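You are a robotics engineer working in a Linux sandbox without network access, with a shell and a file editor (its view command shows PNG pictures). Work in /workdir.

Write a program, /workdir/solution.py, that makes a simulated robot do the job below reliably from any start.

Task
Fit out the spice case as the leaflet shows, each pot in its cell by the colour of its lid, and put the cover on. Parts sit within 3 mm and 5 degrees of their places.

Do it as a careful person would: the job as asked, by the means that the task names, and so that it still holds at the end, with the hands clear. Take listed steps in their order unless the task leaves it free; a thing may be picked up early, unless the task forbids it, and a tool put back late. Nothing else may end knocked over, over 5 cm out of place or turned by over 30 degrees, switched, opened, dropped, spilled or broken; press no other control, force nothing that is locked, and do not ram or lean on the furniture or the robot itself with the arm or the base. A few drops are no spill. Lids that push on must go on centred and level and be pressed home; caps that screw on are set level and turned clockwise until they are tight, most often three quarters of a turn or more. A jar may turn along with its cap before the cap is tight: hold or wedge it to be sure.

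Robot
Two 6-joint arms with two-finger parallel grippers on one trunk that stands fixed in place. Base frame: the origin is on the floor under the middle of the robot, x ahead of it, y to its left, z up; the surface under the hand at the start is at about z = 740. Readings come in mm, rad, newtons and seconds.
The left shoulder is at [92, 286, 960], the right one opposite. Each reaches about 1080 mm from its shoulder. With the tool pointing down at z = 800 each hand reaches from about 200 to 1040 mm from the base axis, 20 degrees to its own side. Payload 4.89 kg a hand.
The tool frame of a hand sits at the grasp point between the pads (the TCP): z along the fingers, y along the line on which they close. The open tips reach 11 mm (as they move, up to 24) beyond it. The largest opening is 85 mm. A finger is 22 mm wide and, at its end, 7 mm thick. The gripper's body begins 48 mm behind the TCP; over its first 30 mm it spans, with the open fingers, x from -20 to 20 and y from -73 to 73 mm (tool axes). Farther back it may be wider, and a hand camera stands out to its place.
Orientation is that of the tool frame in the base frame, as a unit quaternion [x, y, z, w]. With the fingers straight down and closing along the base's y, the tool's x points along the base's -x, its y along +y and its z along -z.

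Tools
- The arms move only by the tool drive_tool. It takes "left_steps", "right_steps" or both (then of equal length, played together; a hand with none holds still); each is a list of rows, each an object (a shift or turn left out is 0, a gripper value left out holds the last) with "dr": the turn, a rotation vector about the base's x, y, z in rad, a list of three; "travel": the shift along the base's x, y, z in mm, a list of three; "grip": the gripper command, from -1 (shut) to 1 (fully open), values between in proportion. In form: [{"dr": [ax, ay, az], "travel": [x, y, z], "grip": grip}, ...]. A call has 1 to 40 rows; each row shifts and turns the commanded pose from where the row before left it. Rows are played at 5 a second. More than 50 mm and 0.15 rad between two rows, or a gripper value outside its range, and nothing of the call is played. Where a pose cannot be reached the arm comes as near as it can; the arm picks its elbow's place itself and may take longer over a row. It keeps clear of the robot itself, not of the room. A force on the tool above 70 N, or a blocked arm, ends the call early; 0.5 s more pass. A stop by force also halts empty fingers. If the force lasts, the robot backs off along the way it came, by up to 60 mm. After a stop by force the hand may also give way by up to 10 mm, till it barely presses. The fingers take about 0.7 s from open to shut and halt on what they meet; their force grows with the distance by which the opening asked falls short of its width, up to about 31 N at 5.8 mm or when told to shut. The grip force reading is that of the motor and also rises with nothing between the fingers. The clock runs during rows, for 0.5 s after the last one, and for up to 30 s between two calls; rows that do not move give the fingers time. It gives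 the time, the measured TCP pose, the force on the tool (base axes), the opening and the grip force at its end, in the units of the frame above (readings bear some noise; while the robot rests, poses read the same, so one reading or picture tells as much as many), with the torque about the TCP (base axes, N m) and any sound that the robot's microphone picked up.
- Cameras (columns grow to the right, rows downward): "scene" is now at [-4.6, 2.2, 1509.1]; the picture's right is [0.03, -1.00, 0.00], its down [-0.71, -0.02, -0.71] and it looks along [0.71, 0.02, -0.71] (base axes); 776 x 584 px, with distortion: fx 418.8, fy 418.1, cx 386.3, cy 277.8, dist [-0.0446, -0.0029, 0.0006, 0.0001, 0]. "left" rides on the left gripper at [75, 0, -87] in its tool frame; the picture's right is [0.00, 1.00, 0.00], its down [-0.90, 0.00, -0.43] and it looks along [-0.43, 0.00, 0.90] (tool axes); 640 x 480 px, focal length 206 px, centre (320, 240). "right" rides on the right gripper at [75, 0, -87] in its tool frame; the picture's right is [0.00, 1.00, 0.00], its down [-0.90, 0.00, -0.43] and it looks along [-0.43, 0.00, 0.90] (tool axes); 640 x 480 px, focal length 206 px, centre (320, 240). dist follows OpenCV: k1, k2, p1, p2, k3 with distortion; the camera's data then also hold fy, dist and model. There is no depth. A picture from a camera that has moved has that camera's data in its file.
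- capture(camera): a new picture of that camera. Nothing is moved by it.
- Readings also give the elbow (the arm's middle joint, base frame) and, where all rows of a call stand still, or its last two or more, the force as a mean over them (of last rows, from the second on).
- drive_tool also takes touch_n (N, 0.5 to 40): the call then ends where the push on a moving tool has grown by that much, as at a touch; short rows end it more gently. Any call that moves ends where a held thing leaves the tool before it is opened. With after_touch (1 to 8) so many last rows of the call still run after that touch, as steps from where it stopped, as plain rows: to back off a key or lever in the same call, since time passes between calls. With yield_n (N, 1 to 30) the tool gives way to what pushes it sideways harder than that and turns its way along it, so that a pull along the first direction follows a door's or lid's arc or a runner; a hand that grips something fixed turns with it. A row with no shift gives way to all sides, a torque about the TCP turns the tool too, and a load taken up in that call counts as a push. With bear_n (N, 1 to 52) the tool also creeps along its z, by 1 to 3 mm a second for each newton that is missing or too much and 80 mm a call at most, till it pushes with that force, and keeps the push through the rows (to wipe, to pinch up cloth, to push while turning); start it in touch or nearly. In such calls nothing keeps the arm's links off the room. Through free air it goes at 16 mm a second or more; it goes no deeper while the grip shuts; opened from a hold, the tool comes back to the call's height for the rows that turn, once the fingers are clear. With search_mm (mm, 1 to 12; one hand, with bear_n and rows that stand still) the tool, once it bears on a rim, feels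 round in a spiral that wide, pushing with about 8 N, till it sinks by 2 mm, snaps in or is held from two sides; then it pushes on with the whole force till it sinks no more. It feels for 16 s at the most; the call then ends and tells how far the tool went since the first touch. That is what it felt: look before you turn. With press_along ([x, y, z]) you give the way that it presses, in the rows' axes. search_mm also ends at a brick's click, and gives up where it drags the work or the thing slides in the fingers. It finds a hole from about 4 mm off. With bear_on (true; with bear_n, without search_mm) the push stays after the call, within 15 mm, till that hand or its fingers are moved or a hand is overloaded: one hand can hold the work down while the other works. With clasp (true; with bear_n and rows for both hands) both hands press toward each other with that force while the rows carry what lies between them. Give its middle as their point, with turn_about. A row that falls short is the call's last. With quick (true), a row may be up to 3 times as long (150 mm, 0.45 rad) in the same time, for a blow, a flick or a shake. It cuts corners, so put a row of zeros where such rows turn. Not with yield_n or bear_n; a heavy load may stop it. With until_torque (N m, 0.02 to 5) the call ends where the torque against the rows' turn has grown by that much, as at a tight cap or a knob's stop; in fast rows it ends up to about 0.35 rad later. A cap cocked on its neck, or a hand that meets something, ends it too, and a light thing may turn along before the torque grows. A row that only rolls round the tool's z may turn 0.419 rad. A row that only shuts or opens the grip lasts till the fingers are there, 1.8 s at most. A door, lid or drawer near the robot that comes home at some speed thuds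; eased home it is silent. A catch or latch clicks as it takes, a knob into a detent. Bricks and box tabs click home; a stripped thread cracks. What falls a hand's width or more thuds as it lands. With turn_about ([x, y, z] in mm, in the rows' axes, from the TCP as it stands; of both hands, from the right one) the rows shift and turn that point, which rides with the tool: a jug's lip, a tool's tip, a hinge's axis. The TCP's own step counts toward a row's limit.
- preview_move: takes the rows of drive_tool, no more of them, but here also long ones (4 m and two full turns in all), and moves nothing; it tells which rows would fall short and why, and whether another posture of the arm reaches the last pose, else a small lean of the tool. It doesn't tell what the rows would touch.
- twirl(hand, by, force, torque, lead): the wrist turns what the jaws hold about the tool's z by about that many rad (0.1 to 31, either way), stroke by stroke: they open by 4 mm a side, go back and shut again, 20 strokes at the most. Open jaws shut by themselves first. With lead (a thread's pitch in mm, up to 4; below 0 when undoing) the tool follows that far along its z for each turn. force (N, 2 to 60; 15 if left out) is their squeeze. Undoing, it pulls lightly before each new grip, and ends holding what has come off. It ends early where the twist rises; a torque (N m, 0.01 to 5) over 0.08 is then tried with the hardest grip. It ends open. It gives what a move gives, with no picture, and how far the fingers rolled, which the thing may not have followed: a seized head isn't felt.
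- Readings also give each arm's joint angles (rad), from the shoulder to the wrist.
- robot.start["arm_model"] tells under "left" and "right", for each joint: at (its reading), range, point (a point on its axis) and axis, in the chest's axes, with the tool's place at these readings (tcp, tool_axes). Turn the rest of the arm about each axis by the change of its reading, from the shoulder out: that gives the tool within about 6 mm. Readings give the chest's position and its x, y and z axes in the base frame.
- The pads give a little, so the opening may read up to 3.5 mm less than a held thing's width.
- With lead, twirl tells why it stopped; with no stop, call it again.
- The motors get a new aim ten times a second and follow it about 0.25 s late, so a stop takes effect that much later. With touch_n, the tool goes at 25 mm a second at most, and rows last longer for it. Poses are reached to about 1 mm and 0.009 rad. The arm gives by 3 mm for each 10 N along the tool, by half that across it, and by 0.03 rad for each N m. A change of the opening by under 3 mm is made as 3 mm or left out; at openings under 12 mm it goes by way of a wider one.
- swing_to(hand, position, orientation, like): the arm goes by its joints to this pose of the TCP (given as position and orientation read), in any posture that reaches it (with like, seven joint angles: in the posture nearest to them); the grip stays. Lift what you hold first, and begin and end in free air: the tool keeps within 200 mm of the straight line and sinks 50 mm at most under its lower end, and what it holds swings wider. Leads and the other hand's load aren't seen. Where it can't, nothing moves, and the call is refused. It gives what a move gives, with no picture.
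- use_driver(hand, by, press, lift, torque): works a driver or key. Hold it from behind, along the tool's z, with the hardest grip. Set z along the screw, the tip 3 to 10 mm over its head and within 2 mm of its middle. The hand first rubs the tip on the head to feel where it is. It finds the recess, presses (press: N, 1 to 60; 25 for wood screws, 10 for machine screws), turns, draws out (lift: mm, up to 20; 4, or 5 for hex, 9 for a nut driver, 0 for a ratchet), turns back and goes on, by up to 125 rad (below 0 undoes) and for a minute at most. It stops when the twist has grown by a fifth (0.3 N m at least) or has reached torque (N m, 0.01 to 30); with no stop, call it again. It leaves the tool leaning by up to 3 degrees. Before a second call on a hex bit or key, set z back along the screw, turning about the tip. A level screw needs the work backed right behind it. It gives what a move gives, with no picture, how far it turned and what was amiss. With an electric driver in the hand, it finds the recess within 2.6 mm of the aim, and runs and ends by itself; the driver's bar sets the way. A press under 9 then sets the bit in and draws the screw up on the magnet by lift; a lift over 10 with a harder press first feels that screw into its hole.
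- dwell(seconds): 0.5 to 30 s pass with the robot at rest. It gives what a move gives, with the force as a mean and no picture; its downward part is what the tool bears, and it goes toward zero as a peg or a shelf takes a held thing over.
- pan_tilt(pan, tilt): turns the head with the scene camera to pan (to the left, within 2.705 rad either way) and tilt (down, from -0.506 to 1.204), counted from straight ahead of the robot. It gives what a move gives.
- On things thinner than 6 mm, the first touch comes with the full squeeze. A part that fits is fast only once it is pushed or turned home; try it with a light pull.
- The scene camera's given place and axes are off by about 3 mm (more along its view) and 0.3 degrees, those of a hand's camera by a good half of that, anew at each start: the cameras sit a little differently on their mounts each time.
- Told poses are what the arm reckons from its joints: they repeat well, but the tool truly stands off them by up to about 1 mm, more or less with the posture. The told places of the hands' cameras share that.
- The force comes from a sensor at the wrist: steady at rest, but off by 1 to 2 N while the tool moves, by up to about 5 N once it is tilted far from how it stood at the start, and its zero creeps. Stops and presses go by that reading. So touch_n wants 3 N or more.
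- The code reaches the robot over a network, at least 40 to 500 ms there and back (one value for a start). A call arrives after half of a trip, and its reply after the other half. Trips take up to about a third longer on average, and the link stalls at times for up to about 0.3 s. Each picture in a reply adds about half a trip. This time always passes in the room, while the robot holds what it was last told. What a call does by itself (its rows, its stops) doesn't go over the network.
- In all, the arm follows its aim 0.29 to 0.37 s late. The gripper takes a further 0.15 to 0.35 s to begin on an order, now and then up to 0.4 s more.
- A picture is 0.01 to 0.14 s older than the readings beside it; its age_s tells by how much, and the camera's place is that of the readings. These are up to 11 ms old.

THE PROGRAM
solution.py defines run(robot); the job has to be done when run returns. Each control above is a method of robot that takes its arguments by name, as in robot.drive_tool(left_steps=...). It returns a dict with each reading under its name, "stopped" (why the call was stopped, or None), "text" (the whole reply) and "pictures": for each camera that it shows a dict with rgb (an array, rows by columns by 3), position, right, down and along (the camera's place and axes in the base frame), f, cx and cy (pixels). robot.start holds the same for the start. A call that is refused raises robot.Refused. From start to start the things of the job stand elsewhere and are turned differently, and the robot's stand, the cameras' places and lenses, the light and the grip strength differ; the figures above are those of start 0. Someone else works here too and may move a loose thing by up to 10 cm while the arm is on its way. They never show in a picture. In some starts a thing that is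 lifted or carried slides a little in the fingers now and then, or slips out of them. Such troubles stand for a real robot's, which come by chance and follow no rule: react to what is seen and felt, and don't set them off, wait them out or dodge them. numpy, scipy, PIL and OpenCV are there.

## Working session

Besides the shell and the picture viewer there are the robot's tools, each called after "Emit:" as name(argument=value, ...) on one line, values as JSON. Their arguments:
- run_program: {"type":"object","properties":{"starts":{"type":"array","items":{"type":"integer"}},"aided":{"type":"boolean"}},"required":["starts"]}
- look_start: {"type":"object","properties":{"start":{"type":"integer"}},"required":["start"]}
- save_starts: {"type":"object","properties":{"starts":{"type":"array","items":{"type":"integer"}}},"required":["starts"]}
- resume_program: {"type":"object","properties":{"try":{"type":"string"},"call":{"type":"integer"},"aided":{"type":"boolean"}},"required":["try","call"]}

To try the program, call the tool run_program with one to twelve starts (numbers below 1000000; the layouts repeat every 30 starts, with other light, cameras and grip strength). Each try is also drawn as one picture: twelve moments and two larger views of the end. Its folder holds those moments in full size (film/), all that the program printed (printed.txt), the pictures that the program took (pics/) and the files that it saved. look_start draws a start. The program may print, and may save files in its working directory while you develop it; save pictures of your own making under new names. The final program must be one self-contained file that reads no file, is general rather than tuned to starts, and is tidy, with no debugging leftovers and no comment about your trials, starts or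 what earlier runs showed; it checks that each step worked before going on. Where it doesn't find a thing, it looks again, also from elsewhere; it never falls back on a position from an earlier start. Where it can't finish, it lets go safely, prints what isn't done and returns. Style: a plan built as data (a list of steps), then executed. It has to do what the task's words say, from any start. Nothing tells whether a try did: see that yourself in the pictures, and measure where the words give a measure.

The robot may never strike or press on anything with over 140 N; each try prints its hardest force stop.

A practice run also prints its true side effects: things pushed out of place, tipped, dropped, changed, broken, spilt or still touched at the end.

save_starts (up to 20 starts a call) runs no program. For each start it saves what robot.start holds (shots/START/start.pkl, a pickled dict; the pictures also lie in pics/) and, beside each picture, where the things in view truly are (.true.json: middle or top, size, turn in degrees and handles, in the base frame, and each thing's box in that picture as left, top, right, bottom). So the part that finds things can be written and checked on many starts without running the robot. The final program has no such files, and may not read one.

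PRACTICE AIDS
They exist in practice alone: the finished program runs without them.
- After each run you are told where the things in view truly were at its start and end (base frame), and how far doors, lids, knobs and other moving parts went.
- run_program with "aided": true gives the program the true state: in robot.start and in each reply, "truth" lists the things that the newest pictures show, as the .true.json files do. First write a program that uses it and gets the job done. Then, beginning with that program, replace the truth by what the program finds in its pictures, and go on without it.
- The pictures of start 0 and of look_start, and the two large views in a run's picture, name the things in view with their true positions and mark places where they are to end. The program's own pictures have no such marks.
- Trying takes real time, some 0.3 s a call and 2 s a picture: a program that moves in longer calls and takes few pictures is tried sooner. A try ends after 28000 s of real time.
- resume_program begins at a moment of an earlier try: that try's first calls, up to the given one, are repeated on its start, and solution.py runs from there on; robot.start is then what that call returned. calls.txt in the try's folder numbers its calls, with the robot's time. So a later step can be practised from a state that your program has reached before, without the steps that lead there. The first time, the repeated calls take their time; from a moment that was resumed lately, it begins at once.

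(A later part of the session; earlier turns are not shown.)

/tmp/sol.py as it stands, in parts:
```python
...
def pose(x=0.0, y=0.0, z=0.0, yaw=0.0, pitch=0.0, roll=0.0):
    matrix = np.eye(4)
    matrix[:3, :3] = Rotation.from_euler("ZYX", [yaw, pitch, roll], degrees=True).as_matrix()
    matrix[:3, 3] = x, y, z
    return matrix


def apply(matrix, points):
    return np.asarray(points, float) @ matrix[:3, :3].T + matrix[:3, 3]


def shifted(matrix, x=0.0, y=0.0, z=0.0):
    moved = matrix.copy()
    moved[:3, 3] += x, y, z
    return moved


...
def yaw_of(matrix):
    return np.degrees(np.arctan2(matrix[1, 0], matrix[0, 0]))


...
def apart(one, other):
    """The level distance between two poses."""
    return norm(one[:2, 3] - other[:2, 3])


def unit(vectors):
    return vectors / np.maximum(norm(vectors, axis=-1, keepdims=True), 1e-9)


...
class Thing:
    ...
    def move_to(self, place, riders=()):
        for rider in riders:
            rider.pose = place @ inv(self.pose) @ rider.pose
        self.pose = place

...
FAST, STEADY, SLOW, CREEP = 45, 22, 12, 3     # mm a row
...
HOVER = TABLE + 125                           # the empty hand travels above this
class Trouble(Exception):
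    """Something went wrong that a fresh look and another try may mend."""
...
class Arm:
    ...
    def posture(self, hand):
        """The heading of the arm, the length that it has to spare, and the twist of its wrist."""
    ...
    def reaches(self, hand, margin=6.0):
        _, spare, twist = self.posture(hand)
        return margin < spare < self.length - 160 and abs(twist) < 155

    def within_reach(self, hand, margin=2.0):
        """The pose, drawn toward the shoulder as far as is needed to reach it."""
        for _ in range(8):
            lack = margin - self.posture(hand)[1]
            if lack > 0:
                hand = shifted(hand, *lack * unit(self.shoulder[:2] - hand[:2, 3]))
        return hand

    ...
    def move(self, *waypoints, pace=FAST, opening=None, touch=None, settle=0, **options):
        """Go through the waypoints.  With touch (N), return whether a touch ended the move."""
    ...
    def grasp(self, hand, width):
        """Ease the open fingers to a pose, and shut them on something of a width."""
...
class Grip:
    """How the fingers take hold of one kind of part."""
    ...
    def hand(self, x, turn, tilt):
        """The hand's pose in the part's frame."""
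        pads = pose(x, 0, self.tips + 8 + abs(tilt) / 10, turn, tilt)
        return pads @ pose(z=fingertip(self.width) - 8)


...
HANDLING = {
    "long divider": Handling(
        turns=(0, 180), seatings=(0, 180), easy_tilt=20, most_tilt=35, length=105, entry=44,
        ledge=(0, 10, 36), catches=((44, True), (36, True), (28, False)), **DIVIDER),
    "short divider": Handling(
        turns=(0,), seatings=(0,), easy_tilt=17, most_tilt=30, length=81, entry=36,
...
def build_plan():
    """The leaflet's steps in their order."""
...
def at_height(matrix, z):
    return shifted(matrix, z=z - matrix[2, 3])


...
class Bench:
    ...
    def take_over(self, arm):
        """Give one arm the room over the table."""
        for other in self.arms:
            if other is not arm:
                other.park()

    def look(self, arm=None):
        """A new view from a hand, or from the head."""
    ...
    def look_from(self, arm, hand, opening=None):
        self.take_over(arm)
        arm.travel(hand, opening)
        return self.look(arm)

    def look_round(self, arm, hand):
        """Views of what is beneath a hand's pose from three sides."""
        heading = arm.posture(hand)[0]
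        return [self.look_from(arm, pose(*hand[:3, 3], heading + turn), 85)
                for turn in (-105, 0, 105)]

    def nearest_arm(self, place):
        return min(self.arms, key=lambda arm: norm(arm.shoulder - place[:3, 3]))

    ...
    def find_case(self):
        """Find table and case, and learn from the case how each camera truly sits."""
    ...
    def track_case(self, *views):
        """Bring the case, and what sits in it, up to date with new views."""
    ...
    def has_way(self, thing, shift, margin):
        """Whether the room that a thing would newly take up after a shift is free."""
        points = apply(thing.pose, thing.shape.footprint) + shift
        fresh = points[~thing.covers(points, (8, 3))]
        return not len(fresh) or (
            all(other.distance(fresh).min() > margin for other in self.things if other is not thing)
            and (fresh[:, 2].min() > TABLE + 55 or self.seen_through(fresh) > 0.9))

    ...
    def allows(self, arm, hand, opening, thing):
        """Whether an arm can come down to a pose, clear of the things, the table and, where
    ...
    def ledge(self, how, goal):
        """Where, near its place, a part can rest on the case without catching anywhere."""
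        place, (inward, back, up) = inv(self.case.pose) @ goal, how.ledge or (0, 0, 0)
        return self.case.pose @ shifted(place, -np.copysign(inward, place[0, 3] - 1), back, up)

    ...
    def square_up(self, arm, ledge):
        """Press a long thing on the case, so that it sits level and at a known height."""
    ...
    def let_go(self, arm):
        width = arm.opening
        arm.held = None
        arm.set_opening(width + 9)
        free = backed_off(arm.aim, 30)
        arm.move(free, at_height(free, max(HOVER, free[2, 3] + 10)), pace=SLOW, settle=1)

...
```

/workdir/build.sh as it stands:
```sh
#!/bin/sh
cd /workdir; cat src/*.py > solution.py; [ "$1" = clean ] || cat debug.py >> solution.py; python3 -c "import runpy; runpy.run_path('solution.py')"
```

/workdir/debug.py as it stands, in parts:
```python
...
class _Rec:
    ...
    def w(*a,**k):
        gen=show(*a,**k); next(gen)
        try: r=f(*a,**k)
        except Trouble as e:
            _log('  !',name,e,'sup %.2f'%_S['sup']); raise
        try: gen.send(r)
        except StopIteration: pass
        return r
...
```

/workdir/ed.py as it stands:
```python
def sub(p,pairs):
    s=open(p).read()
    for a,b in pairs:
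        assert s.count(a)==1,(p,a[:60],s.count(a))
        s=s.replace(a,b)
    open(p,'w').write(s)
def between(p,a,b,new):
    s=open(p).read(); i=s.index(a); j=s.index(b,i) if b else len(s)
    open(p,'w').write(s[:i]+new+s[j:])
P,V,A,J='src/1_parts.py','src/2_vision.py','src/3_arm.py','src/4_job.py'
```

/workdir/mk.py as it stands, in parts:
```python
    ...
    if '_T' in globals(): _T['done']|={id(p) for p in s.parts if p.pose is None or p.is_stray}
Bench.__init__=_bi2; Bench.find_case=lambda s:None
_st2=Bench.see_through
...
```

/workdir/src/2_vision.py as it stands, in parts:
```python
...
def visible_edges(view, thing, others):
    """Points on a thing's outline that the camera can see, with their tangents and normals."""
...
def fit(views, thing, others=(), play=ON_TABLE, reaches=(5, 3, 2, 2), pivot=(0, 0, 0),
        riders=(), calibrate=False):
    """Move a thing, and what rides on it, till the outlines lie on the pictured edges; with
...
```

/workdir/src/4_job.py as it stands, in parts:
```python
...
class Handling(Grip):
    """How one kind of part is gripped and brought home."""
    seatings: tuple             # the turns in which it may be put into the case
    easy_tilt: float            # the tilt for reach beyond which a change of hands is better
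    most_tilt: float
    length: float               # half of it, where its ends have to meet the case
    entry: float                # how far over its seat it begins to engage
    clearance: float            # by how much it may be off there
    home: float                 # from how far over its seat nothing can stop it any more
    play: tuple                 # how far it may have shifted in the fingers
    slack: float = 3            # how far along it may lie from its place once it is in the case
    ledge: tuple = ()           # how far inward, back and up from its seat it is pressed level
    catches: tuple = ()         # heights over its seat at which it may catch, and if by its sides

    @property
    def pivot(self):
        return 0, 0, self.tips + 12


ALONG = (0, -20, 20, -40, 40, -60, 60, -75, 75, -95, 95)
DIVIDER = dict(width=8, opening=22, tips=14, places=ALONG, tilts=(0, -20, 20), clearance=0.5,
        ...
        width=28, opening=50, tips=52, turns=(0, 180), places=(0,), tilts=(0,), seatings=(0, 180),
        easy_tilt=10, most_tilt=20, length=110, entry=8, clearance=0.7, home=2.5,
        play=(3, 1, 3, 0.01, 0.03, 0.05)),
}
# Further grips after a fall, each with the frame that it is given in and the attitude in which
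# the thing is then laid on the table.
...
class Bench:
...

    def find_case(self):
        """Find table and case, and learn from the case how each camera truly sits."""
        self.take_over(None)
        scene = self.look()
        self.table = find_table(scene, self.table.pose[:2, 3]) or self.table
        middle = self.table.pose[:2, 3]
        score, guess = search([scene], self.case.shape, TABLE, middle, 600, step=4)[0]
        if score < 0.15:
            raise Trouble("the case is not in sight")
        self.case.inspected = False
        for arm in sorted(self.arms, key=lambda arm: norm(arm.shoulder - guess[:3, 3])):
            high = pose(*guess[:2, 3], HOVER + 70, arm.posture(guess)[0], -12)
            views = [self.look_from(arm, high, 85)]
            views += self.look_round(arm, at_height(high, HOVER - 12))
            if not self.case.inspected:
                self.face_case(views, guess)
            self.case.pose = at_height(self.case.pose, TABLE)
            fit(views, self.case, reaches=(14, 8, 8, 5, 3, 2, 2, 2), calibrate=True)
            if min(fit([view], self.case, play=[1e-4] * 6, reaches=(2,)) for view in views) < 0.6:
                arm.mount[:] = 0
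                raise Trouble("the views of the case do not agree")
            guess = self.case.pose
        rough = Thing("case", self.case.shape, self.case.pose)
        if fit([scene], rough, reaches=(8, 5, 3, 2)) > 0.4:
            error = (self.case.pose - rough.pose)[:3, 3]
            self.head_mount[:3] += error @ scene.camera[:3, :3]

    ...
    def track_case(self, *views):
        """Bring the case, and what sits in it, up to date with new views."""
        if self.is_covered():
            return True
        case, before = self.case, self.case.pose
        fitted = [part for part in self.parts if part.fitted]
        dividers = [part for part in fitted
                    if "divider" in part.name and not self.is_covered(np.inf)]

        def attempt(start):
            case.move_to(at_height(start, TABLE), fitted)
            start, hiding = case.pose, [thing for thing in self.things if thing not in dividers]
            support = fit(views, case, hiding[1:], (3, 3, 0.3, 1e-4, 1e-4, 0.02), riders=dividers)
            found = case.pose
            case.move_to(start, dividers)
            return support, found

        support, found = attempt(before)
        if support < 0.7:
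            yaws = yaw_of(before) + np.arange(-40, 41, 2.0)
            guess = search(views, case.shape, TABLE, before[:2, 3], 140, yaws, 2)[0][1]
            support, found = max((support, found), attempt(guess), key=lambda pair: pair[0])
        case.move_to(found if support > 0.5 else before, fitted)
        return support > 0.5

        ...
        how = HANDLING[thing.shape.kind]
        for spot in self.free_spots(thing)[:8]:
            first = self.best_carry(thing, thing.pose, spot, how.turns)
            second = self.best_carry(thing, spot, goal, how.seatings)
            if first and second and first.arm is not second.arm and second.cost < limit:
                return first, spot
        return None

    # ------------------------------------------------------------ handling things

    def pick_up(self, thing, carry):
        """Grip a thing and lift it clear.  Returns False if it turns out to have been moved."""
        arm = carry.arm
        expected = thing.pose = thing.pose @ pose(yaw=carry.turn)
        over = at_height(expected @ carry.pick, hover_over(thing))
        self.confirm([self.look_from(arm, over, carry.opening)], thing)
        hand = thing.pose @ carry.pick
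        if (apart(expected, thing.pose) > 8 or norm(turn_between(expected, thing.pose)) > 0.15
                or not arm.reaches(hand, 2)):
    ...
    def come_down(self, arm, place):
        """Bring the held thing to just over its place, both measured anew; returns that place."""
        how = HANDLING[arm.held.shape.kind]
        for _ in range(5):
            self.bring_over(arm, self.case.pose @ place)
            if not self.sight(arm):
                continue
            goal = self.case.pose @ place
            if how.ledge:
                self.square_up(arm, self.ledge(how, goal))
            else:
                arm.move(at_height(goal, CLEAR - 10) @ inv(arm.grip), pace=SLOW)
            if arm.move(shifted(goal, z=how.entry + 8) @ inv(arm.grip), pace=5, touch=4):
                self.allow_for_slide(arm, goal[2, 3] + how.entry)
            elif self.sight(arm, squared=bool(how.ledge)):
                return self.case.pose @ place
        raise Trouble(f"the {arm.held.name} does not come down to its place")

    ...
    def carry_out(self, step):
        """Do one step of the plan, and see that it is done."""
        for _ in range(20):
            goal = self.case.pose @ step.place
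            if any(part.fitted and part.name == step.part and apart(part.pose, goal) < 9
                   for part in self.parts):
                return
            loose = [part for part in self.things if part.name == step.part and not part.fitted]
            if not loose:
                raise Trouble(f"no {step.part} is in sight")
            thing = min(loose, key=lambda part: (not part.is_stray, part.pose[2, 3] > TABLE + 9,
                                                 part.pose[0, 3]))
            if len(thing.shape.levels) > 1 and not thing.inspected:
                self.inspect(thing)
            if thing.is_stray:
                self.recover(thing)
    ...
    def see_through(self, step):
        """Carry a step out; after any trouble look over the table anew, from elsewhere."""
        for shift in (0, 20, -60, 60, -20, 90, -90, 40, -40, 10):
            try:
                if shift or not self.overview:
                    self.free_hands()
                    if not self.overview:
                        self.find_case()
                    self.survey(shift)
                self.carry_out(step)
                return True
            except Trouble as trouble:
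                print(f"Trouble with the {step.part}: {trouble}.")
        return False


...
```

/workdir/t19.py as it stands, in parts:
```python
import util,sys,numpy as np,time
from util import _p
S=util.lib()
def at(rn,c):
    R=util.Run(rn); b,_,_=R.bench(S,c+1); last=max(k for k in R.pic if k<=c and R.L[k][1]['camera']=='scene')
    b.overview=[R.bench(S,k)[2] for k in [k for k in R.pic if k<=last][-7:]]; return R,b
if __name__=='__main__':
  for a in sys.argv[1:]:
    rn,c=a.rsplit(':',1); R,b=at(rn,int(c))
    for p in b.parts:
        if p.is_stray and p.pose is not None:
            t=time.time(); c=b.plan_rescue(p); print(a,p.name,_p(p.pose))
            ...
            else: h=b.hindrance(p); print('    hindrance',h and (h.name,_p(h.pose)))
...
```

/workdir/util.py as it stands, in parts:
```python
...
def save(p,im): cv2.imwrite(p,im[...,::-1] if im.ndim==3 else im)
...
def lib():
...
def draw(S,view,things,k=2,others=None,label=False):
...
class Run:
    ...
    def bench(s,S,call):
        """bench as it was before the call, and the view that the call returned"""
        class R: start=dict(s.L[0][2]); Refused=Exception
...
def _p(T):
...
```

```bash
cd /workdir && rm -f /tmp/m.png; cat > t44.py <<'EOF'
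import util,sys,numpy as np,cv2
S=util.lib(); R=util.Run('34:38'); calls=sorted(R.pic); ims=[]
for cs in calls[6:10],calls[10:14]:
    vs=[]
    for c in cs:
        b,arm,v=R.bench(S,c); vs.append(v); print(c,util._p(arm.hand))
    m=np.zeros(6)
    for v in vs: v.mount=m
    b.case.pose=S.pose(897,-209,740,87)
    s=S.fit(vs,b.case,reaches=(14,8,8,5,3,2,2,2),calibrate=True)
    print(arm.side,'%.2f'%s,np.array([S.fit([v],b.case,play=[1e-4]*6,reaches=(2,)) for v in vs]),[len(S.visible_edges(v,b.case,[])[0]) for v in vs],m*[1,1,1,1e3,1e3,1e3],util._p(b.case.pose))
    ims+=[util.draw(S,v,[b.case],k=1) for v in vs]
util.save('/tmp/m.png',cv2.resize(np.vstack([np.hstack(ims[:4]),np.hstack(ims[4:])]),None,fx=0.75,fy=0.75,interpolation=cv2.INTER_AREA))
EOF
python3 t44.py; sed -n 150,222p src/2_vision.py
```

```text
15 (871.69 -204.37 935.16 | 5.29 -11.9 0.2)
17 (871.80 -204.46 852.53 | -99.47 0.0 -0.2)
19 (871.94 -204.23 853.36 | 5.54 0.1 -0.1)
21 (871.77 -204.20 853.27 | 110.38 0.1 0.0)
right 0.92 [0.89 0.96 0.9  0.93] [288, 265, 241, 262] [ 0.61 -1.64 -1.43 -0.08 -0.82  1.06] (896.82 -208.81 739.92 | 86.76 0.0 0.0)
24 (819.30 -150.60 934.50 | -29.82 -11.9 -0.2)
26 (790.39 -128.23 853.47 | -134.43 -0.1 0.1)
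28 (790.28 -128.55 853.03 | -29.75 -0.1 0.1)
30 (790.36 -128.44 853.45 | 75.36 -0.2 0.1)
left 0.80 [0.83 0.55 0.97 0.93] [188, 131, 91, 103] [ 0.06 -1.06 -1.33 -5.33 -3.26  2.82] (896.57 -209.64 740.12 | 86.85 -0.0 -0.0)
            keep &= np.isinf(thing.entry(eye, ray, solids=shape.outline))
        if shape.kind == "case":
            keep &= np.isinf(thing.entry(eye, beside))
    for other in others:
        if other is not thing and other.pose is not None and keep.any():
            keep[keep] = other.entry(eye, rays[keep], 1.5) > 0.98
    return points[keep], tangents[keep], normals[keep]


def measure_edges(view, thing, others, reach):
    """For each outline point: the pixels that a mm of its motion makes across the edge, the
    pixels by which the pictured edge lies outside it, and how distinct that edge is."""
    points, tangents, normals = visible_edges(view, thing, others)
    if not len(points):
        return points, points, np.zeros(0), np.zeros(0)
    pixels = view.project(points)
    along = unit(view.project(points + 0.1 * tangents) - pixels)
    across = along[:, ::-1] * (1, -1)
    gain = ((view.project(points + 0.1 * normals) - pixels) * across).sum(1) / 0.1
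    across *= np.sign(gain)[:, None]
    steps = np.arange(-reach - 1.5, reach + 1.6, 0.5)
    lines = pixels[:, None] + steps[:, None] * across[:, None]
    rgb = np.mean([view.sample(view.rgb, lines + k * along[:, None]) for k in (-1, 0, 1)], 0)
    tone = thing.shape.tone(rgb)
    fall = (tone[:, :-4] + tone[:, 1:-3] - tone[:, 3:-1] - tone[:, 4:]) / 2
    before, here, after, steps = fall[:, :-2], fall[:, 1:-1], fall[:, 2:], steps[3:-3]
    peaks = np.where((here >= before) & (here > after), np.maximum(here, 0), 0)
    pick = np.arange(len(points)), (peaks * np.exp(-0.7 * (steps / reach) ** 2)).argmax(1)
    bend = np.minimum((before + after - 2 * here)[pick], -1e-6)
    offsets = steps[pick[1]] + 0.5 * np.clip((before - after)[pick] / (2 * bend), -0.5, 0.5)
    return points, normals * np.abs(gain)[:, None], offsets, ramp(peaks[pick], 0.03, 0.1)


def motion_rows(frame, pivot, points, gains):
    """How edges move in the picture with shifts along, and turns about, a frame's axes."""
    levers = np.cross(points - apply(frame, pivot), gains)
    return np.hstack([gains @ frame[:3, :3], levers @ frame[:3, :3]])


def fit(views, thing, others=(), play=ON_TABLE, reaches=(5, 3, 2, 2), pivot=(0, 0, 0),
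        riders=(), calibrate=False):
    """Move a thing, and what rides on it, till the outlines lie on the pictured edges; with
    calibrate, the views' mount moves too.  Returns the share of outline that is borne out."""
    start, mount = thing.pose, views[0].mount
    state = np.concatenate([np.zeros(6), mount, [0]])     # pose, mount, widening by blur
    spread = np.concatenate([play, MOUNT_PLAY, [0.15]])
    free = np.array([True] * 6 + [calibrate] * 6 + [True])
    support = 0.0
    for reach in reaches:
        rows, offsets, distinct = [], [], []
        for view, member in product(views, (thing, *riders)):
            points, gains, offset, weight = measure_edges(view, member, others, reach)
            rows.append(np.hstack([motion_rows(thing.pose, pivot, points, gains),
                                   -motion_rows(view.camera, (0, 0, 0), points, gains),
                                   np.ones((len(points), 1))]))
            offsets.append(offset)
            distinct.append(weight)
        rows = (np.vstack(rows) * spread)[:, free]
        offsets, distinct = np.concatenate(offsets), np.concatenate(distinct)
        if len(offsets) < 20:
            return 0.0
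        misses = offsets
        for scale in (reach, reach / 2, reach / 4, reach / 4):
            weighted = rows.T * (0.7 * distinct / (1 + (misses / scale) ** 2))
            step = np.linalg.solve(weighted @ rows + np.eye(free.sum()),
                                   weighted @ offsets - (state / spread)[free])
            misses = offsets - rows @ step
        state[free] += step * spread[free]
        thing.move_to(start @ nudge(state[:6], pivot), riders)
        mount[:] = state[6:12]
        support = np.mean(distinct * (np.abs(misses) < 1.0))
    return support
```

View /tmp/m.png

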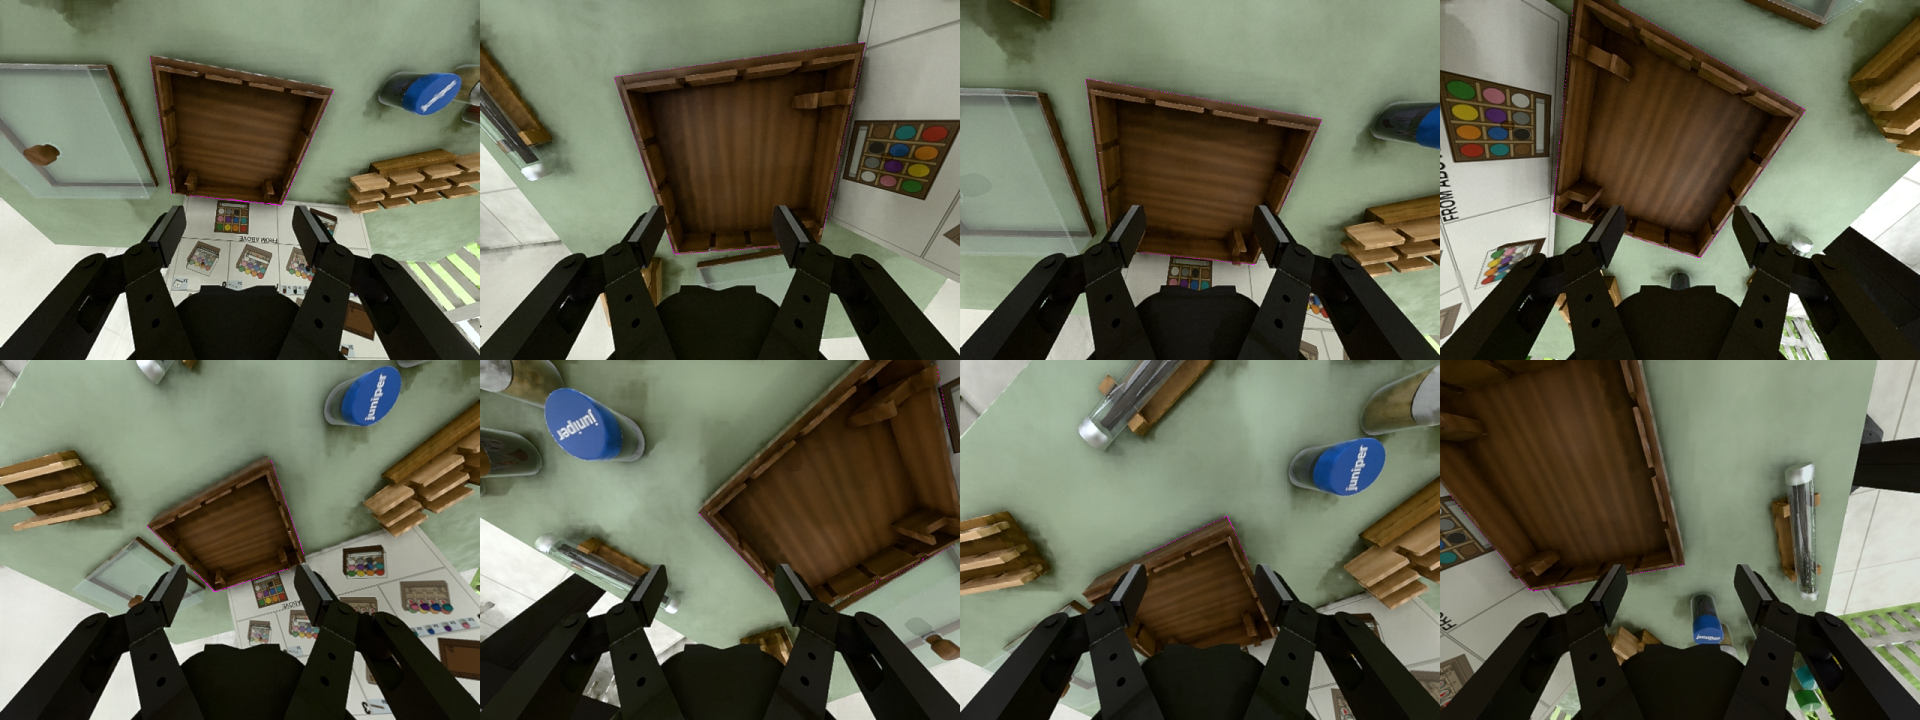

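```bash
cd /workdir && cat > t45.py <<'EOF'
import util,sys,glob,numpy as np,time
S=util.lib()
seen=set()
for d in sorted(glob.glob('runs/02[2-6]_start*')+glob.glob('runs/034_start*')):
    n=d[5:].replace('_start',':'); k=int(n.split(':')[1])%30
    if k in seen: continue
    try: R=util.Run(n)
    except Exception as e: continue
    st=R.L[min(40,len(R.L)-1)][3]; c=st['things'][0][0]
    if c is None: continue
    seen.add(k); dist=min(np.hypot(c[0,3]-92,c[1,3]-y) for y in(286,-286))
    print(n,'case %.0f %.0f yaw %.0f dist %.0f table %.0f %.0f'%(c[0,3],c[1,3],S.yaw_of(c),dist,*st['table'][0][:2]),'cover',st['things'][-1][0][:2,3].round() if st['things'][-1][0] is not None else None,'tube',st['things'][-2][0][:2,3].round() if st['things'][-2][0] is not None else None)
R=util.Run('34:38'); b,_,_=R.bench(S,20); arm=b.arms[1]; plan=S.build_plan()
def need(case,step):
    how=S.HANDLING[b.shapes[step.part].kind]; goal=case@step.place
    for tilt in sorted(range(-60,61,5),key=abs):
        for flip in (0,180):
            for turn in how.seatings:
                b.case.pose=case
                hs=[at@S.pose(yaw=turn)@how.hand(0,flip,tilt) for at in (goal,b.ledge(how,goal))]
                hs+=[S.shifted(hs[0],z=S.CLEAR-goal[2,3])]
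                if all(arm.reaches(h) for h in hs): return abs(tilt)
    return 99
for dist in (760,790,810,830,860):
    print('dist',dist)
    for yaw in range(0,360,30):
        case=S.pose(92+dist,-286,740,yaw); r={}
        for s in plan: k=b.shapes[s.part].kind; r[k]=max(r.get(k,0),need(case,s))
        print('   ',yaw,list(r.values()),end='')
    print()
EOF
python3 t45.py
```

```text
022:12 case 670 -182 yaw 0 dist 587 table 739 -153 cover [ 692. -493.] tube [ 452. -254.]
023:14 case 805 -74 yaw -89 dist 744 table 927 -44 cover [ 940. -364.] tube [ 647. -117.]
023:17 case 811 -165 yaw -94 dist 729 table 874 -102 cover [ 874. -457.] tube [ 567. -112.]
023:19 case 777 -142 yaw -97 dist 700 table 834 -92 cover [ 789. -432.] tube [ 578. -105.]
023:3 case 779 -141 yaw -100 dist 702 table 871 -97 cover [ 833. -460.] tube [ 536. -146.]
024:0 case 785 25 yaw 175 dist 740 table 882 53 cover [ 789. -362.] tube [613.  47.]
024:10 case 722 -144 yaw -70 dist 646 table 829 -85 cover [ 833. -467.] tube [ 513. -154.]
024:13 case 651 -160 yaw -94 dist 573 table 784 -139 cover [ 732. -463.] tube [ 484. -228.]
024:15 case 716 -38 yaw -84 dist 671 table 783 1 cover [ 741. -339.] tube [555. -98.]
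024:16 case 830 23 yaw 84 dist 783 table 931 56 cover [ 929. -320.] tube [646.  32.]
024:18 case 711 -72 yaw -105 dist 655 table 829 -42 cover [ 881. -392.] tube [531. -89.]
025:36 case 822 -11 yaw -89 dist 780 table 933 10 cover [ 975. -297.] tube [654. -63.]
026:31 case 676 -155 yaw -86 dist 599 table 779 -140 cover [ 707. -428.] tube [ 446. -182.]
026:32 case 633 -87 yaw 159 dist 577 table 732 -42 cover [ 702. -414.] tube [443. -32.]
026:34 case 808 -153 yaw 99 dist 728 table 866 -147 cover [ 854. -442.] tube [ 615. -183.]
026:35 case 847 -113 yaw 21 dist 774 table 930 -92 cover [ 899. -429.] tube [645. -85.]
034:37 case 775 -61 yaw -159 dist 719 table 874 -48 cover [ 919. -367.] tube [ 580. -106.]
034:38 case 897 -210 yaw 87 dist 808 table 933 -92 cover None tube None
034:39 case 730 -77 yaw -84 dist 671 table 833 -90 cover [ 742. -347.] tube [ 528. -113.]
034:41 case 780 1 yaw 95 dist 744 table 834 9 cover [ 745. -309.] tube [564. -74.]
dist 760
    0 [0, 0, 0, 0, 0]    30 [0, 0, 0, 0, 0]    60 [0, 0, 0, 0, 0]    90 [0, 0, 0, 0, 0]    120 [0, 0, 0, 0, 0]    150 [0, 0, 0, 0, 0]    180 [0, 0, 0, 0, 0]    210 [0, 0, 5, 0, 0]    240 [0, 0, 5, 0, 0]    270 [0, 0, 0, 0, 0]    300 [0, 0, 5, 0, 0]    330 [0, 0, 5, 0, 0]
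dist 790
    0 [0, 0, 10, 0, 0]    30 [0, 0, 5, 0, 0]    60 [0, 0, 5, 0, 0]    90 [0, 0, 0, 10, 0]    120 [0, 0, 0, 5, 0]    150 [0, 0, 5, 0, 0]    180 [0, 0, 5, 0, 0]    210 [0, 0, 10, 0, 0]    240 [0, 0, 10, 0, 0]    270 [0, 0, 10, 0, 0]    300 [0, 0, 10, 0, 0]    330 [0, 0, 10, 0, 0]
dist 810
    0 [0, 5, 15, 0, 0]    30 [0, 0, 10, 0, 0]    60 [0, 0, 10, 5, 0]    90 [10, 0, 0, 99, 0]    120 [5, 0, 5, 15, 0]    150 [0, 0, 10, 0, 0]    180 [0, 0, 10, 0, 0]    210 [0, 5, 15, 0, 0]    240 [0, 0, 15, 0, 0]    270 [0, 0, 15, 0, 0]    300 [0, 0, 15, 0, 0]    330 [0, 5, 15, 0, 0]
dist 830
    0 [0, 99, 20, 0, 0]    30 [0, 10, 15, 0, 0]    60 [5, 0, 15, 15, 0]    90 [99, 0, 5, 99, 0]    120 [15, 0, 10, 30, 0]    150 [5, 0, 15, 5, 0]    180 [0, 99, 15, 0, 0]    210 [0, 15, 20, 0, 0]    240 [5, 5, 20, 0, 0]    270 [99, 0, 20, 0, 0]    300 [10, 5, 20, 0, 0]    330 [0, 10, 20, 0, 0]
dist 860
    0 [5, 99, 25, 0, 5]    30 [5, 30, 25, 10, 5]    60 [20, 5, 20, 25, 5]    90 [99, 0, 15, 99, 10]    120 [40, 0, 15, 99, 5]    150 [10, 15, 20, 15, 5]    180 [5, 99, 25, 5, 5]    210 [5, 40, 30, 0, 5]    240 [15, 15, 25, 0, 5]    270 [99, 10, 25, 0, 10]    300 [35, 10, 25, 0, 5]    330 [10, 20, 25, 0, 5]
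```

```bash
cd /workdir && for d in runs/02[2-6]_start* runs/034_start*; do echo "$(basename $d): $(grep -E 'TRUTH|picked False' $d/printed.txt | head -3 | sed -E 's/ p[0-9]+//; s/ +/ /g; s/TRUTH//' | cut -c1-60 | tr '\n' '|')"; done; sed -n 1,60p debug.py
```

```text
022_start12: [c318 t1624]  saffron pot [606. -11. 761.] -123.0 tilt 90|[c358 t1732]  saffron pot [715. -11. 761.] -90.0 tilt 90|[c371 t1771]  saffron pot [699. -17. 873.] -146.0 tilt 7|
023_start14: [c117 t298]  long divider [648. 19. 758.] -105.0 tilt 0|[c295 t683]  paprika pot [872. 265. 761.] 5.0 tilt 90|[c335 t793]  paprika pot [641. 30. 761.] -90.0 tilt 90|
023_start17: [c103 t225]  long divider [868. 102. 772.] -110.0 tilt 90|[c294 t631]  short divider [ 826. -218. 846.] -5.0 tilt 1|[c420 t896]  fennel pot [692. 200. 761.] -106.0 tilt 90|
023_start19: 
023_start3: 
024_start0: [c260 t500]  turmeric pot [627. 342. 773.] -78.0 tilt 0|
024_start10: [c156 t312]  short divider [723. -85. 833.] 20.0 tilt 0|[c231 t452]  short divider [ 563. -391. 772.] -122.0 tilt 90|[c424 t864]  sumac pot [ 751. -160. 864.] -35.0 tilt 0|
024_start13: 
024_start15: [c77 t168]  long divider [776. 289. 779.] -104.0 tilt 39|[c168 t506]  long divider [793. 284. 776.] -104.0 tilt 0|[c383 t915]  cardamom pot [ 798. -110. 864.] -175.0 tilt 0|
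024_start16: [c297 t606]  saffron pot [753. 4. 864.] -60.0 tilt 0|
024_start18: [c428 t893]  mace pot [565. 512. 761.] -169.0 tilt 90|
025_start16: [c396 t816] picked False 56.2 0.0|
025_start36: [c187 t415]  long divider [ 745. -188. 852.] 15.0 tilt 5|
026_start30: [c84 t192]  long divider [725. 224. 758.] -132.0 tilt 180|[c130 t320]  long divider [ 787. -140. 744.] -180.0 tilt 90|[c144 t365]  long divider [ 783. -136. 744.] -172.0 tilt 90|
026_start31: [c200 t413]  short divider [ 691. -101. 849.] 4.0 tilt 0|[c205 t422]  short divider [ 691. -100. 805.] 4.0 tilt 1|[c268 t543]  short divider [ 621. -319. 744.] 19.0 tilt 90|
026_start32: [c49 t121]  long divider [664. 191. 757.] -66.0 tilt 28|[c130 t308]  long divider [737. 207. 772.] -71.0 tilt 90|[c173 t442]  long divider [742. 208. 772.] -72.0 tilt 90|
026_start33: [c49 t121]  long divider [715. 100. 824.] -157.0 tilt 0|[c254 t534]  short divider [ 672. -318. 744.] -54.0 tilt 90|[c332 t724]  short divider [ 792. -197. 853.] -10.0 tilt 1|
026_start34: [c180 t406]  short divider [ 612. -453. 786.] -108.0 tilt 0|
026_start35: [c76 t187]  long divider [966. 189. 779.] -89.0 tilt 38|[c135 t388]  long divider [970. 189. 775.] -90.0 tilt 72|
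034_start37: [c278 t554]  fennel pot [552. 246. 773.] 76.0 tilt 0|[c278 t554] picked False 56.0 0.1|
034_start38: [c7 t15]  spice case [ 897. -209. 766.] 87.0 tilt 0|
034_start39: [c306 t563]  clove pot [502. 14. 773.] -89.0 tilt 0|[c410 t756] picked False 56.0 0.1|
034_start40: 
034_start41: 
034_start46: 


# ======== development logging, not part of the program
import pickle as _pk, time as _tm
np.set_printoptions(precision=2, suppress=True, linewidth=200)
def _p(T):
    if T is None: return 'None'
    e=Rotation.from_matrix(T[:3,:3]).as_euler('ZYX',degrees=True)
    return '(%.2f %.2f %.2f | %.2f %.1f %.1f)'%(*T[:3,3],*e)
_S={'n':0,'pic':0,'clock':0,'log':[],'sup':0}
def _log(*a): print('[c%d p%d t%.0f]'%(_S['n'],_S['pic'],_S['clock']),*a,flush=True)
def _state(b):
    ts=[b.case]+b.parts
    return dict(things=[(None if t.pose is None else t.pose.copy(),t.fitted,t.inspected) for t in ts],stray=[t.is_stray for t in ts],last=[t.last_seen for t in ts],
        arms=[(a.mount.copy(),ts.index(a.held) if a.held else None,a.grip,a.aim,a.first_grip) for a in b.arms],
        table=(b.table.pose[:2,3],*(2*b.table.shape.solids[0].half[:2]),yaw_of(b.table.pose)),head=b.head_mount.copy())
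class _Rec:
    def __init__(s,r): s.r=r; s.start=r.start; s.Refused=r.Refused; _S['log'].append(('start',{},s.strip(r.start)))
    def strip(s,d):
        d=dict(d); d['pictures']={k:{a:b for a,b in v.items() if a!='rgb'} for k,v in d['pictures'].items()}; return d
    def __getattr__(s,n):
        def f(**kw):
            st=_state(_S['bench']) if 'bench' in _S else None
            r=getattr(s.r,n)(**kw); _S['n']+=1; _S['pic']+=len(r['pictures']); _S['clock']=r.get('clock',_S['clock'])
            _S['log'].append((n,kw,s.strip(r),st))
            extra=[l for l in r['text'].split('\n') if not l.startswith(('left','right','chest','head','clock','taken')) and 'as was asked' not in l]
            if extra: _log('TEXT',extra)
            for t in (r.get('truth') or []) if n=='capture' else []:
                c=np.array(t.get('centre',t.get('middle',[0,0,0]))); k=_S.setdefault('tr',{}).setdefault(t['name'],[])
                b=_S.get('bench')
                mine=[x for x in (b.things if b else []) if x.shape.kind.split()[-1] in t['name']]
                if any(norm((apply(x.pose,(0,0,t['size'][2]/2))-c))<4 for x in mine) and k: continue
                if not any(norm(c-o)<4 for o in k):
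                    if k and ('divider' not in t['name'] or len(k)>2): _log('      TRUTH',t['name'],c,t.get('yaw'),'tilt',t.get('tilt'))
                    k.append(c)
            return r
        return f
def _wrap(owner,name,show):
    g=owner if isinstance(owner,dict) else None
    if not (name in g if g else hasattr(owner,name)): return
    f=g[name] if g else getattr(owner,name)
    def w(*a,**k):
        gen=show(*a,**k); next(gen)
        try: r=f(*a,**k)
        except Trouble as e:
            _log('  !',name,e,'sup %.2f'%_S['sup']); raise
        try: gen.send(r)
        except StopIteration: pass
        return r
    if g: g[name]=w
    else: setattr(owner,name,w)
def _on(owner):
    def d(f): _wrap(owner,f.__name__[1:],f)
    return d
@_on(globals())
def _fit(views,thing,*a,**k):
    r=yield; _S['sup']=r; _S['fitted']=thing.pose
    if 'hook' in _S: _S['hook'](views,thing,r)
@_on(globals())
def _sightings(*a,**k):
```

```bash
cd /workdir && cat > /tmp/e.py <<'EOF'
from ed import *
sub(J,[
('''    def find_case(self):
        """Find table and case, and learn from the case how each camera truly sits."""
''','''    def find_case(self, shift):
        """Find table and case, and learn from the case how each camera truly sits."""
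'''),
('''            high = pose(*guess[:2, 3], HOVER + 70, arm.posture(guess)[0], -12)
            views = [self.look_from(arm, high, 85)]
            views += self.look_round(arm, at_height(high, HOVER - 12))
''','''            high = pose(*guess[:2, 3] + (0, shift / 2), HOVER + 70, arm.posture(guess)[0], -12)
            views = [self.look_from(arm, high, 85)]
            views += self.look_round(arm, at_height(high, HOVER - 12 + abs(shift) / 2))
'''),
('''            if min(fit([view], self.case, play=[1e-4] * 6, reaches=(2,)) for view in views) < 0.6:
''','''            if min(fit([view], self.case, play=[1e-4] * 6, reaches=(2,)) for view in views) < 0.45:
'''),
('''        rough = Thing("case", self.case.shape, self.case.pose)
''','''        self.take_over(None)
        scene, rough = self.look(), Thing("case", self.case.shape, self.case.pose)
'''),
("                        self.find_case()\n","                        self.find_case(shift)\n"),
('''            goal = self.case.pose @ place
            if how.ledge:
''','''            goal = self.case.pose @ place
            mouth, ledge = shifted(goal, z=how.entry + 8), self.ledge(how, goal)
            if not all(arm.reaches(stop @ inv(arm.grip), 2) for stop in (mouth, ledge)):
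                raise Trouble(f"the place of the {arm.held.name} has got out of reach")
            if how.ledge:
'''),
("                self.square_up(arm, self.ledge(how, goal))\n","                self.square_up(arm, ledge)\n"),
("            if arm.move(shifted(goal, z=how.entry + 8) @ inv(arm.grip), pace=5, touch=4):\n","            if arm.move(mouth @ inv(arm.grip), pace=5, touch=4):\n"),
('''# Further grips after a fall''','''WALL_GRIP = Grip(width=12, opening=26, tips=20, turns=(0, 180), places=(-26, 26), tilts=(0,))
# Further grips after a fall'''),
('''    # ------------------------------------------------------------ handling things

''','''    def plan_draw(self):
        """If the case stands too far off to be worked in: how to draw it nearer by a wall."""
        case, arm = self.case, self.nearest_arm(self.case.pose)
        over = at_height(case.pose, HOVER - 12)
        if arm.reaches(over, 0):
            return None
        inward = (arm.within_reach(over, 10) - over)[:3, 3]
        walls = [case.pose @ pose(yaw=turn) @ pose(y=half - WALL_GRIP.width / 2)
                 for turn, half in zip((90, 180, 270, 0), cycle(case.shape.extent))]
        hands = [wall @ WALL_GRIP.hand(x, turn, 0)
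                 for wall, x, turn in product(walls, WALL_GRIP.places, WALL_GRIP.turns)]
        for turn in (0, 25, -25, 50, -50):
            shift = apply(pose(yaw=turn), inward) / np.cos(np.radians(turn))
            hands.sort(key=lambda hand: abs(arm.posture(hand)[2]) / 9 - hand[:3, 3] @ unit(shift))
            for hand in hands if self.has_way(case, shift, 2) else ():
                if all(self.allows(arm, end, WALL_GRIP.opening, case)
                       for end in (hand, shifted(hand, *shift))):
                    return arm, hand, shift
        return None

    # ------------------------------------------------------------ handling things

    def draw_case(self, arm, hand, shift):
        view, before = self.look_from(arm, at_height(hand, HOVER), WALL_GRIP.opening), self.case.pose
        if not self.track_case(view) or apart(before, self.case.pose) > 4:
            raise Trouble("the case is not where it was")
        arm.move(shifted(hand, z=35), pace=SLOW)
        arm.grasp(hand, WALL_GRIP.width)
        try:
            arm.move(shifted(hand, *shift), pace=CREEP, touch=25, settle=2)
        finally:
            gone = (arm.hand - hand)[:2, 3]
            self.case.move_to(shifted(self.case.pose, *gone), self.fitted)
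            self.let_go(arm)
        self.track_case(self.look(arm))

'''),
('''    @property
    def far_limit(self):''','''    @property
    def fitted(self):
        return [part for part in self.parts if part.fitted]

    @property
    def far_limit(self):'''),
('''        case, before = self.case, self.case.pose
        fitted = [part for part in self.parts if part.fitted]
''','''        case, before, fitted = self.case, self.case.pose, self.fitted
'''),
('''        """Do one step of the plan, and see that it is done."""
        for _ in range(20):
            goal = self.case.pose @ step.place
            if any(part.fitted and part.name == step.part and apart(part.pose, goal) < 9
                   for part in self.parts):
''','''        """Do one step of the plan, and see that it is done."""
        if way := self.plan_draw():
            self.draw_case(*way)
        for _ in range(20):
            goal = self.case.pose @ step.place
            if any(part.name == step.part and apart(part.pose, goal) < 9 for part in self.fitted):
'''),
("easy_tilt=10, most_tilt=20, length=110","easy_tilt=10, most_tilt=35, length=110"),
])
EOF
PYTHONPATH=. python3 /tmp/e.py; sed -i 's/Bench.find_case=lambda s:None/Bench.find_case=lambda s,shift:None/' mk.py; grep -n "_find_case" -A4 debug.py; grep -nE '.{101,}' src/*.py
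cat > t46.py <<'EOF'
import sys,time,numpy as np,util
from t19 import at,S,_p
for rn in '34:46','25:36','26:35':
    R,b=at(rn,36); c0=b.case.pose; print(rn,_p(c0),b.plan_draw())
    for sh in (10,0),(30,0),(65,0),(60,-30):
        b.case.pose=S.shifted(c0,*sh); b.seen_through=lambda p:1; t=time.time(); w=b.plan_draw()
        print('  ',sh,w and (w[0].side,_p(w[1]),w[2]),'%.1fs'%(time.time()-t))
R=util.Run('34:38'); b,_,_=R.bench(S,20); arm=b.arms[1]; plan=S.build_plan()
def need(case,step):
    how=S.HANDLING[b.shapes[step.part].kind]; goal=case@step.place
    for tilt in sorted(range(-60,61,5),key=abs):
        for flip in (0,180):
            for turn in how.seatings:
                b.case.pose=case
                hs=[at@S.pose(yaw=turn)@how.hand(0,flip,tilt) for at in (goal,b.ledge(how,goal))]
                hs+=[S.shifted(h,z=S.CLEAR-at[2,3]) for h,at in zip(hs,(goal,b.ledge(how,goal)))]
                if all(arm.reaches(h) for h in hs): return abs(tilt)
    return 99
for dist in (775,780,785,790):
    r={}
    for yaw in range(0,360,6):
        case=S.pose(92+dist,-286,740,yaw)
        for s in plan[:6]+plan[-2:-1]: k=b.shapes[s.part].kind; r[k]=max(r.get(k,(0,0)),(need(case,s),yaw))
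    print(dist,r)
EOF
python3 t46.py
```

```text
73:def _find_case(s,*a):
74-    _S['bench']=s
75-    yield; _log('case',_p(s.case.pose),'table',_p(s.table.pose),s.table.shape.solids[0].half[:2],'mounts',[(a.mount*[1,1,1,1e3,1e3,1e3]) for a in s.arms],s.head_mount[:3])
76-@_on(Bench)
77-def _survey(s,*a):
src/4_job.py:543:        view, before = self.look_from(arm, at_height(hand, HOVER), WALL_GRIP.opening), self.case.pose
34:46 (829.19 23.85 739.77 | 83.84 -0.0 0.0) None
   (10, 0) None 0.0s
   (30, 0) None 0.0s
   (65, 0) ('left', '(795.08 60.69 783.78 | -96.16 0.0 -0.0)', array([-16.21,   7.69,   0.  ])) 0.0s
   (60, -30) ('right', '(784.50 -21.01 783.77 | 83.84 -0.0 0.0)', array([-19.13,  -9.55,   0.  ])) 0.0s
25:36 (822.03 -10.51 739.51 | -88.61 0.0 -0.0) None
   (10, 0) None 0.0s
   (30, 0) None 0.0s
   (65, 0) ('right', '(785.19 -38.99 783.51 | 91.39 -0.0 0.0)', array([-15.51,  -7.68,   0.  ])) 0.0s
   (60, -30) None 0.0s
26:35 (846.71 -112.56 739.27 | 21.44 0.0 -0.0) None
   (10, 0) None 0.0s
   (30, 0) None 0.0s
   (65, 0) None 0.0s
   (60, -30) None 0.0s
775 {'long divider': (0, 354), 'short divider': (0, 354), 'tube': (0, 354)}
780 {'long divider': (0, 354), 'short divider': (0, 354), 'tube': (0, 354)}
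785 {'long divider': (0, 354), 'short divider': (0, 354), 'tube': (5, 102)}
790 {'long divider': (0, 354), 'short divider': (0, 354), 'tube': (99, 102)}
```

```bash
cd /workdir && cat > t47.py <<'EOF'
import sys,time,numpy as np,util,glob
from t19 import at,S,_p
R=util.Run('34:38'); b,_,_=R.bench(S,20); arm=b.arms[1]; plan=S.build_plan()
print([(a.shoulder,a.offset,a.length,a.tool,a.wrist) for a in b.arms])
def need(case,step,arms):
    how=S.HANDLING[b.shapes[step.part].kind]; goal=case@step.place
    for tilt in sorted(range(-60,61,5),key=abs):
        for flip in (0,180):
            for turn in how.seatings:
                b.case.pose=case
                hs=[at@S.pose(yaw=turn)@how.hand(0,flip,tilt) for at in (goal,b.ledge(how,goal))]
                hs+=[S.shifted(h,z=S.CLEAR-at[2,3]) for h,at in zip(hs,(goal,b.ledge(how,goal)))]
                if any(all(arm.reaches(h) for h in hs) for arm in arms): return abs(tilt)
    return 99
for z in (800,853,900): print(z,arm.within_reach(S.pose(1200,arm.shoulder[1],z))[0,3]-arm.shoulder[0])
for dist in (780,790,800,820,840,860):
    print(dist,end=': ')
    for yaw in range(0,360,15):
        case=S.pose(arm.shoulder[0]+dist,arm.shoulder[1],740,yaw); r={}
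        for s in plan: k=b.shapes[s.part].kind; r[k]=max(r.get(k,0),need(case,s,[arm]))
        print('%d:%d/%d'%(yaw,max(v for k,v in r.items() if k!='pot'),r['pot']),end=' ')
    print()
for n,c in [('14',(805,-74,-89)),('0',(785,25,175)),('16',(830,23,84)),('6',(822,-11,-89)),('5',(847,-113,21)),('38',(897,-210,87)),('11',(780,1,95))]:
    case=S.pose(c[0],c[1],740,c[2]); r={}
    for s in plan: k=b.shapes[s.part].kind; r[k]=max(r.get(k,0),need(case,s,b.arms))
    print(n,[int(np.hypot(*(a.shoulder[:2]-c[:2]))) for a in b.arms],r)
EOF
python3 t47.py
```

```text
[(array([ 59.9, 420. , 960.1]), np.float64(-133.87852), np.float64(817.0890745073242), np.float64(242.08085), np.float64(100.06645999999999)), (array([  59.9, -420. ,  960.1]), np.float64(134.01843), np.float64(817.030831697134), np.float64(242.04965), np.float64(-99.95561999999994))]
800 919.6428800046208
853 913.6195951475447
900 904.4022856858676
780: 0:0/0 15:0/0 30:0/0 45:0/0 60:0/0 75:0/0 90:0/0 105:0/0 120:0/0 135:0/0 150:0/0 165:0/0 180:0/0 195:0/0 210:0/0 225:0/0 240:0/0 255:0/0 270:0/0 285:0/0 300:0/0 315:0/0 330:0/0 345:0/0 
790: 0:0/0 15:0/0 30:0/0 45:0/0 60:0/0 75:0/0 90:0/0 105:0/0 120:0/0 135:0/0 150:0/0 165:0/0 180:0/0 195:0/0 210:0/0 225:0/0 240:0/0 255:0/0 270:0/0 285:0/0 300:0/0 315:0/0 330:0/0 345:0/0 
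800: 0:0/0 15:0/0 30:0/0 45:0/0 60:0/0 75:0/0 90:0/0 105:0/0 120:0/0 135:0/0 150:0/0 165:0/0 180:0/0 195:0/0 210:0/5 225:0/5 240:0/5 255:0/0 270:0/0 285:0/0 300:0/5 315:0/5 330:0/5 345:0/0 
820: 0:0/5 15:0/5 30:0/5 45:0/0 60:0/0 75:0/0 90:0/0 105:0/0 120:0/0 135:0/0 150:0/5 165:0/5 180:0/5 195:0/5 210:0/10 225:0/10 240:0/10 255:0/5 270:0/0 285:0/5 300:0/10 315:0/10 330:0/10 345:0/5 
840: 0:0/10 15:0/10 30:0/10 45:0/5 60:5/5 75:10/0 90:99/0 105:10/0 120:5/5 135:0/5 150:0/10 165:0/10 180:0/10 195:0/10 210:0/15 225:0/15 240:0/10 255:0/10 270:0/5 285:0/10 300:0/10 315:0/15 330:0/15 345:0/10 
860: 0:99/15 15:5/15 30:0/10 45:5/10 60:15/10 75:40/5 90:99/0 105:35/5 120:15/10 135:5/10 150:0/10 165:5/15 180:99/15 195:10/15 210:5/15 225:5/15 240:5/15 255:10/15 270:99/15 285:10/15 300:5/15 315:5/15 330:5/15 345:10/15 
14 [893, 821] {'long divider': 0, 'short divider': 0, 'pot': 5, 'tube': 0, 'cover': 0}
0 [825, 850] {'long divider': 0, 'short divider': 0, 'pot': 5, 'tube': 0, 'cover': 0}
16 [866, 888] {'long divider': 10, 'short divider': 0, 'pot': 0, 'tube': 20, 'cover': 0}
6 [875, 864] {'long divider': 10, 'short divider': 0, 'pot': 10, 'tube': 0, 'cover': 0}
5 [950, 844] {'long divider': 0, 'short divider': 0, 'pot': 10, 'tube': 0, 'cover': 0}
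38 [1047, 863] {'long divider': 15, 'short divider': 0, 'pot': 5, 'tube': 35, 'cover': 0}
11 [833, 834] {'long divider': 0, 'short divider': 0, 'pot': 0, 'tube': 0, 'cover': 0}
```

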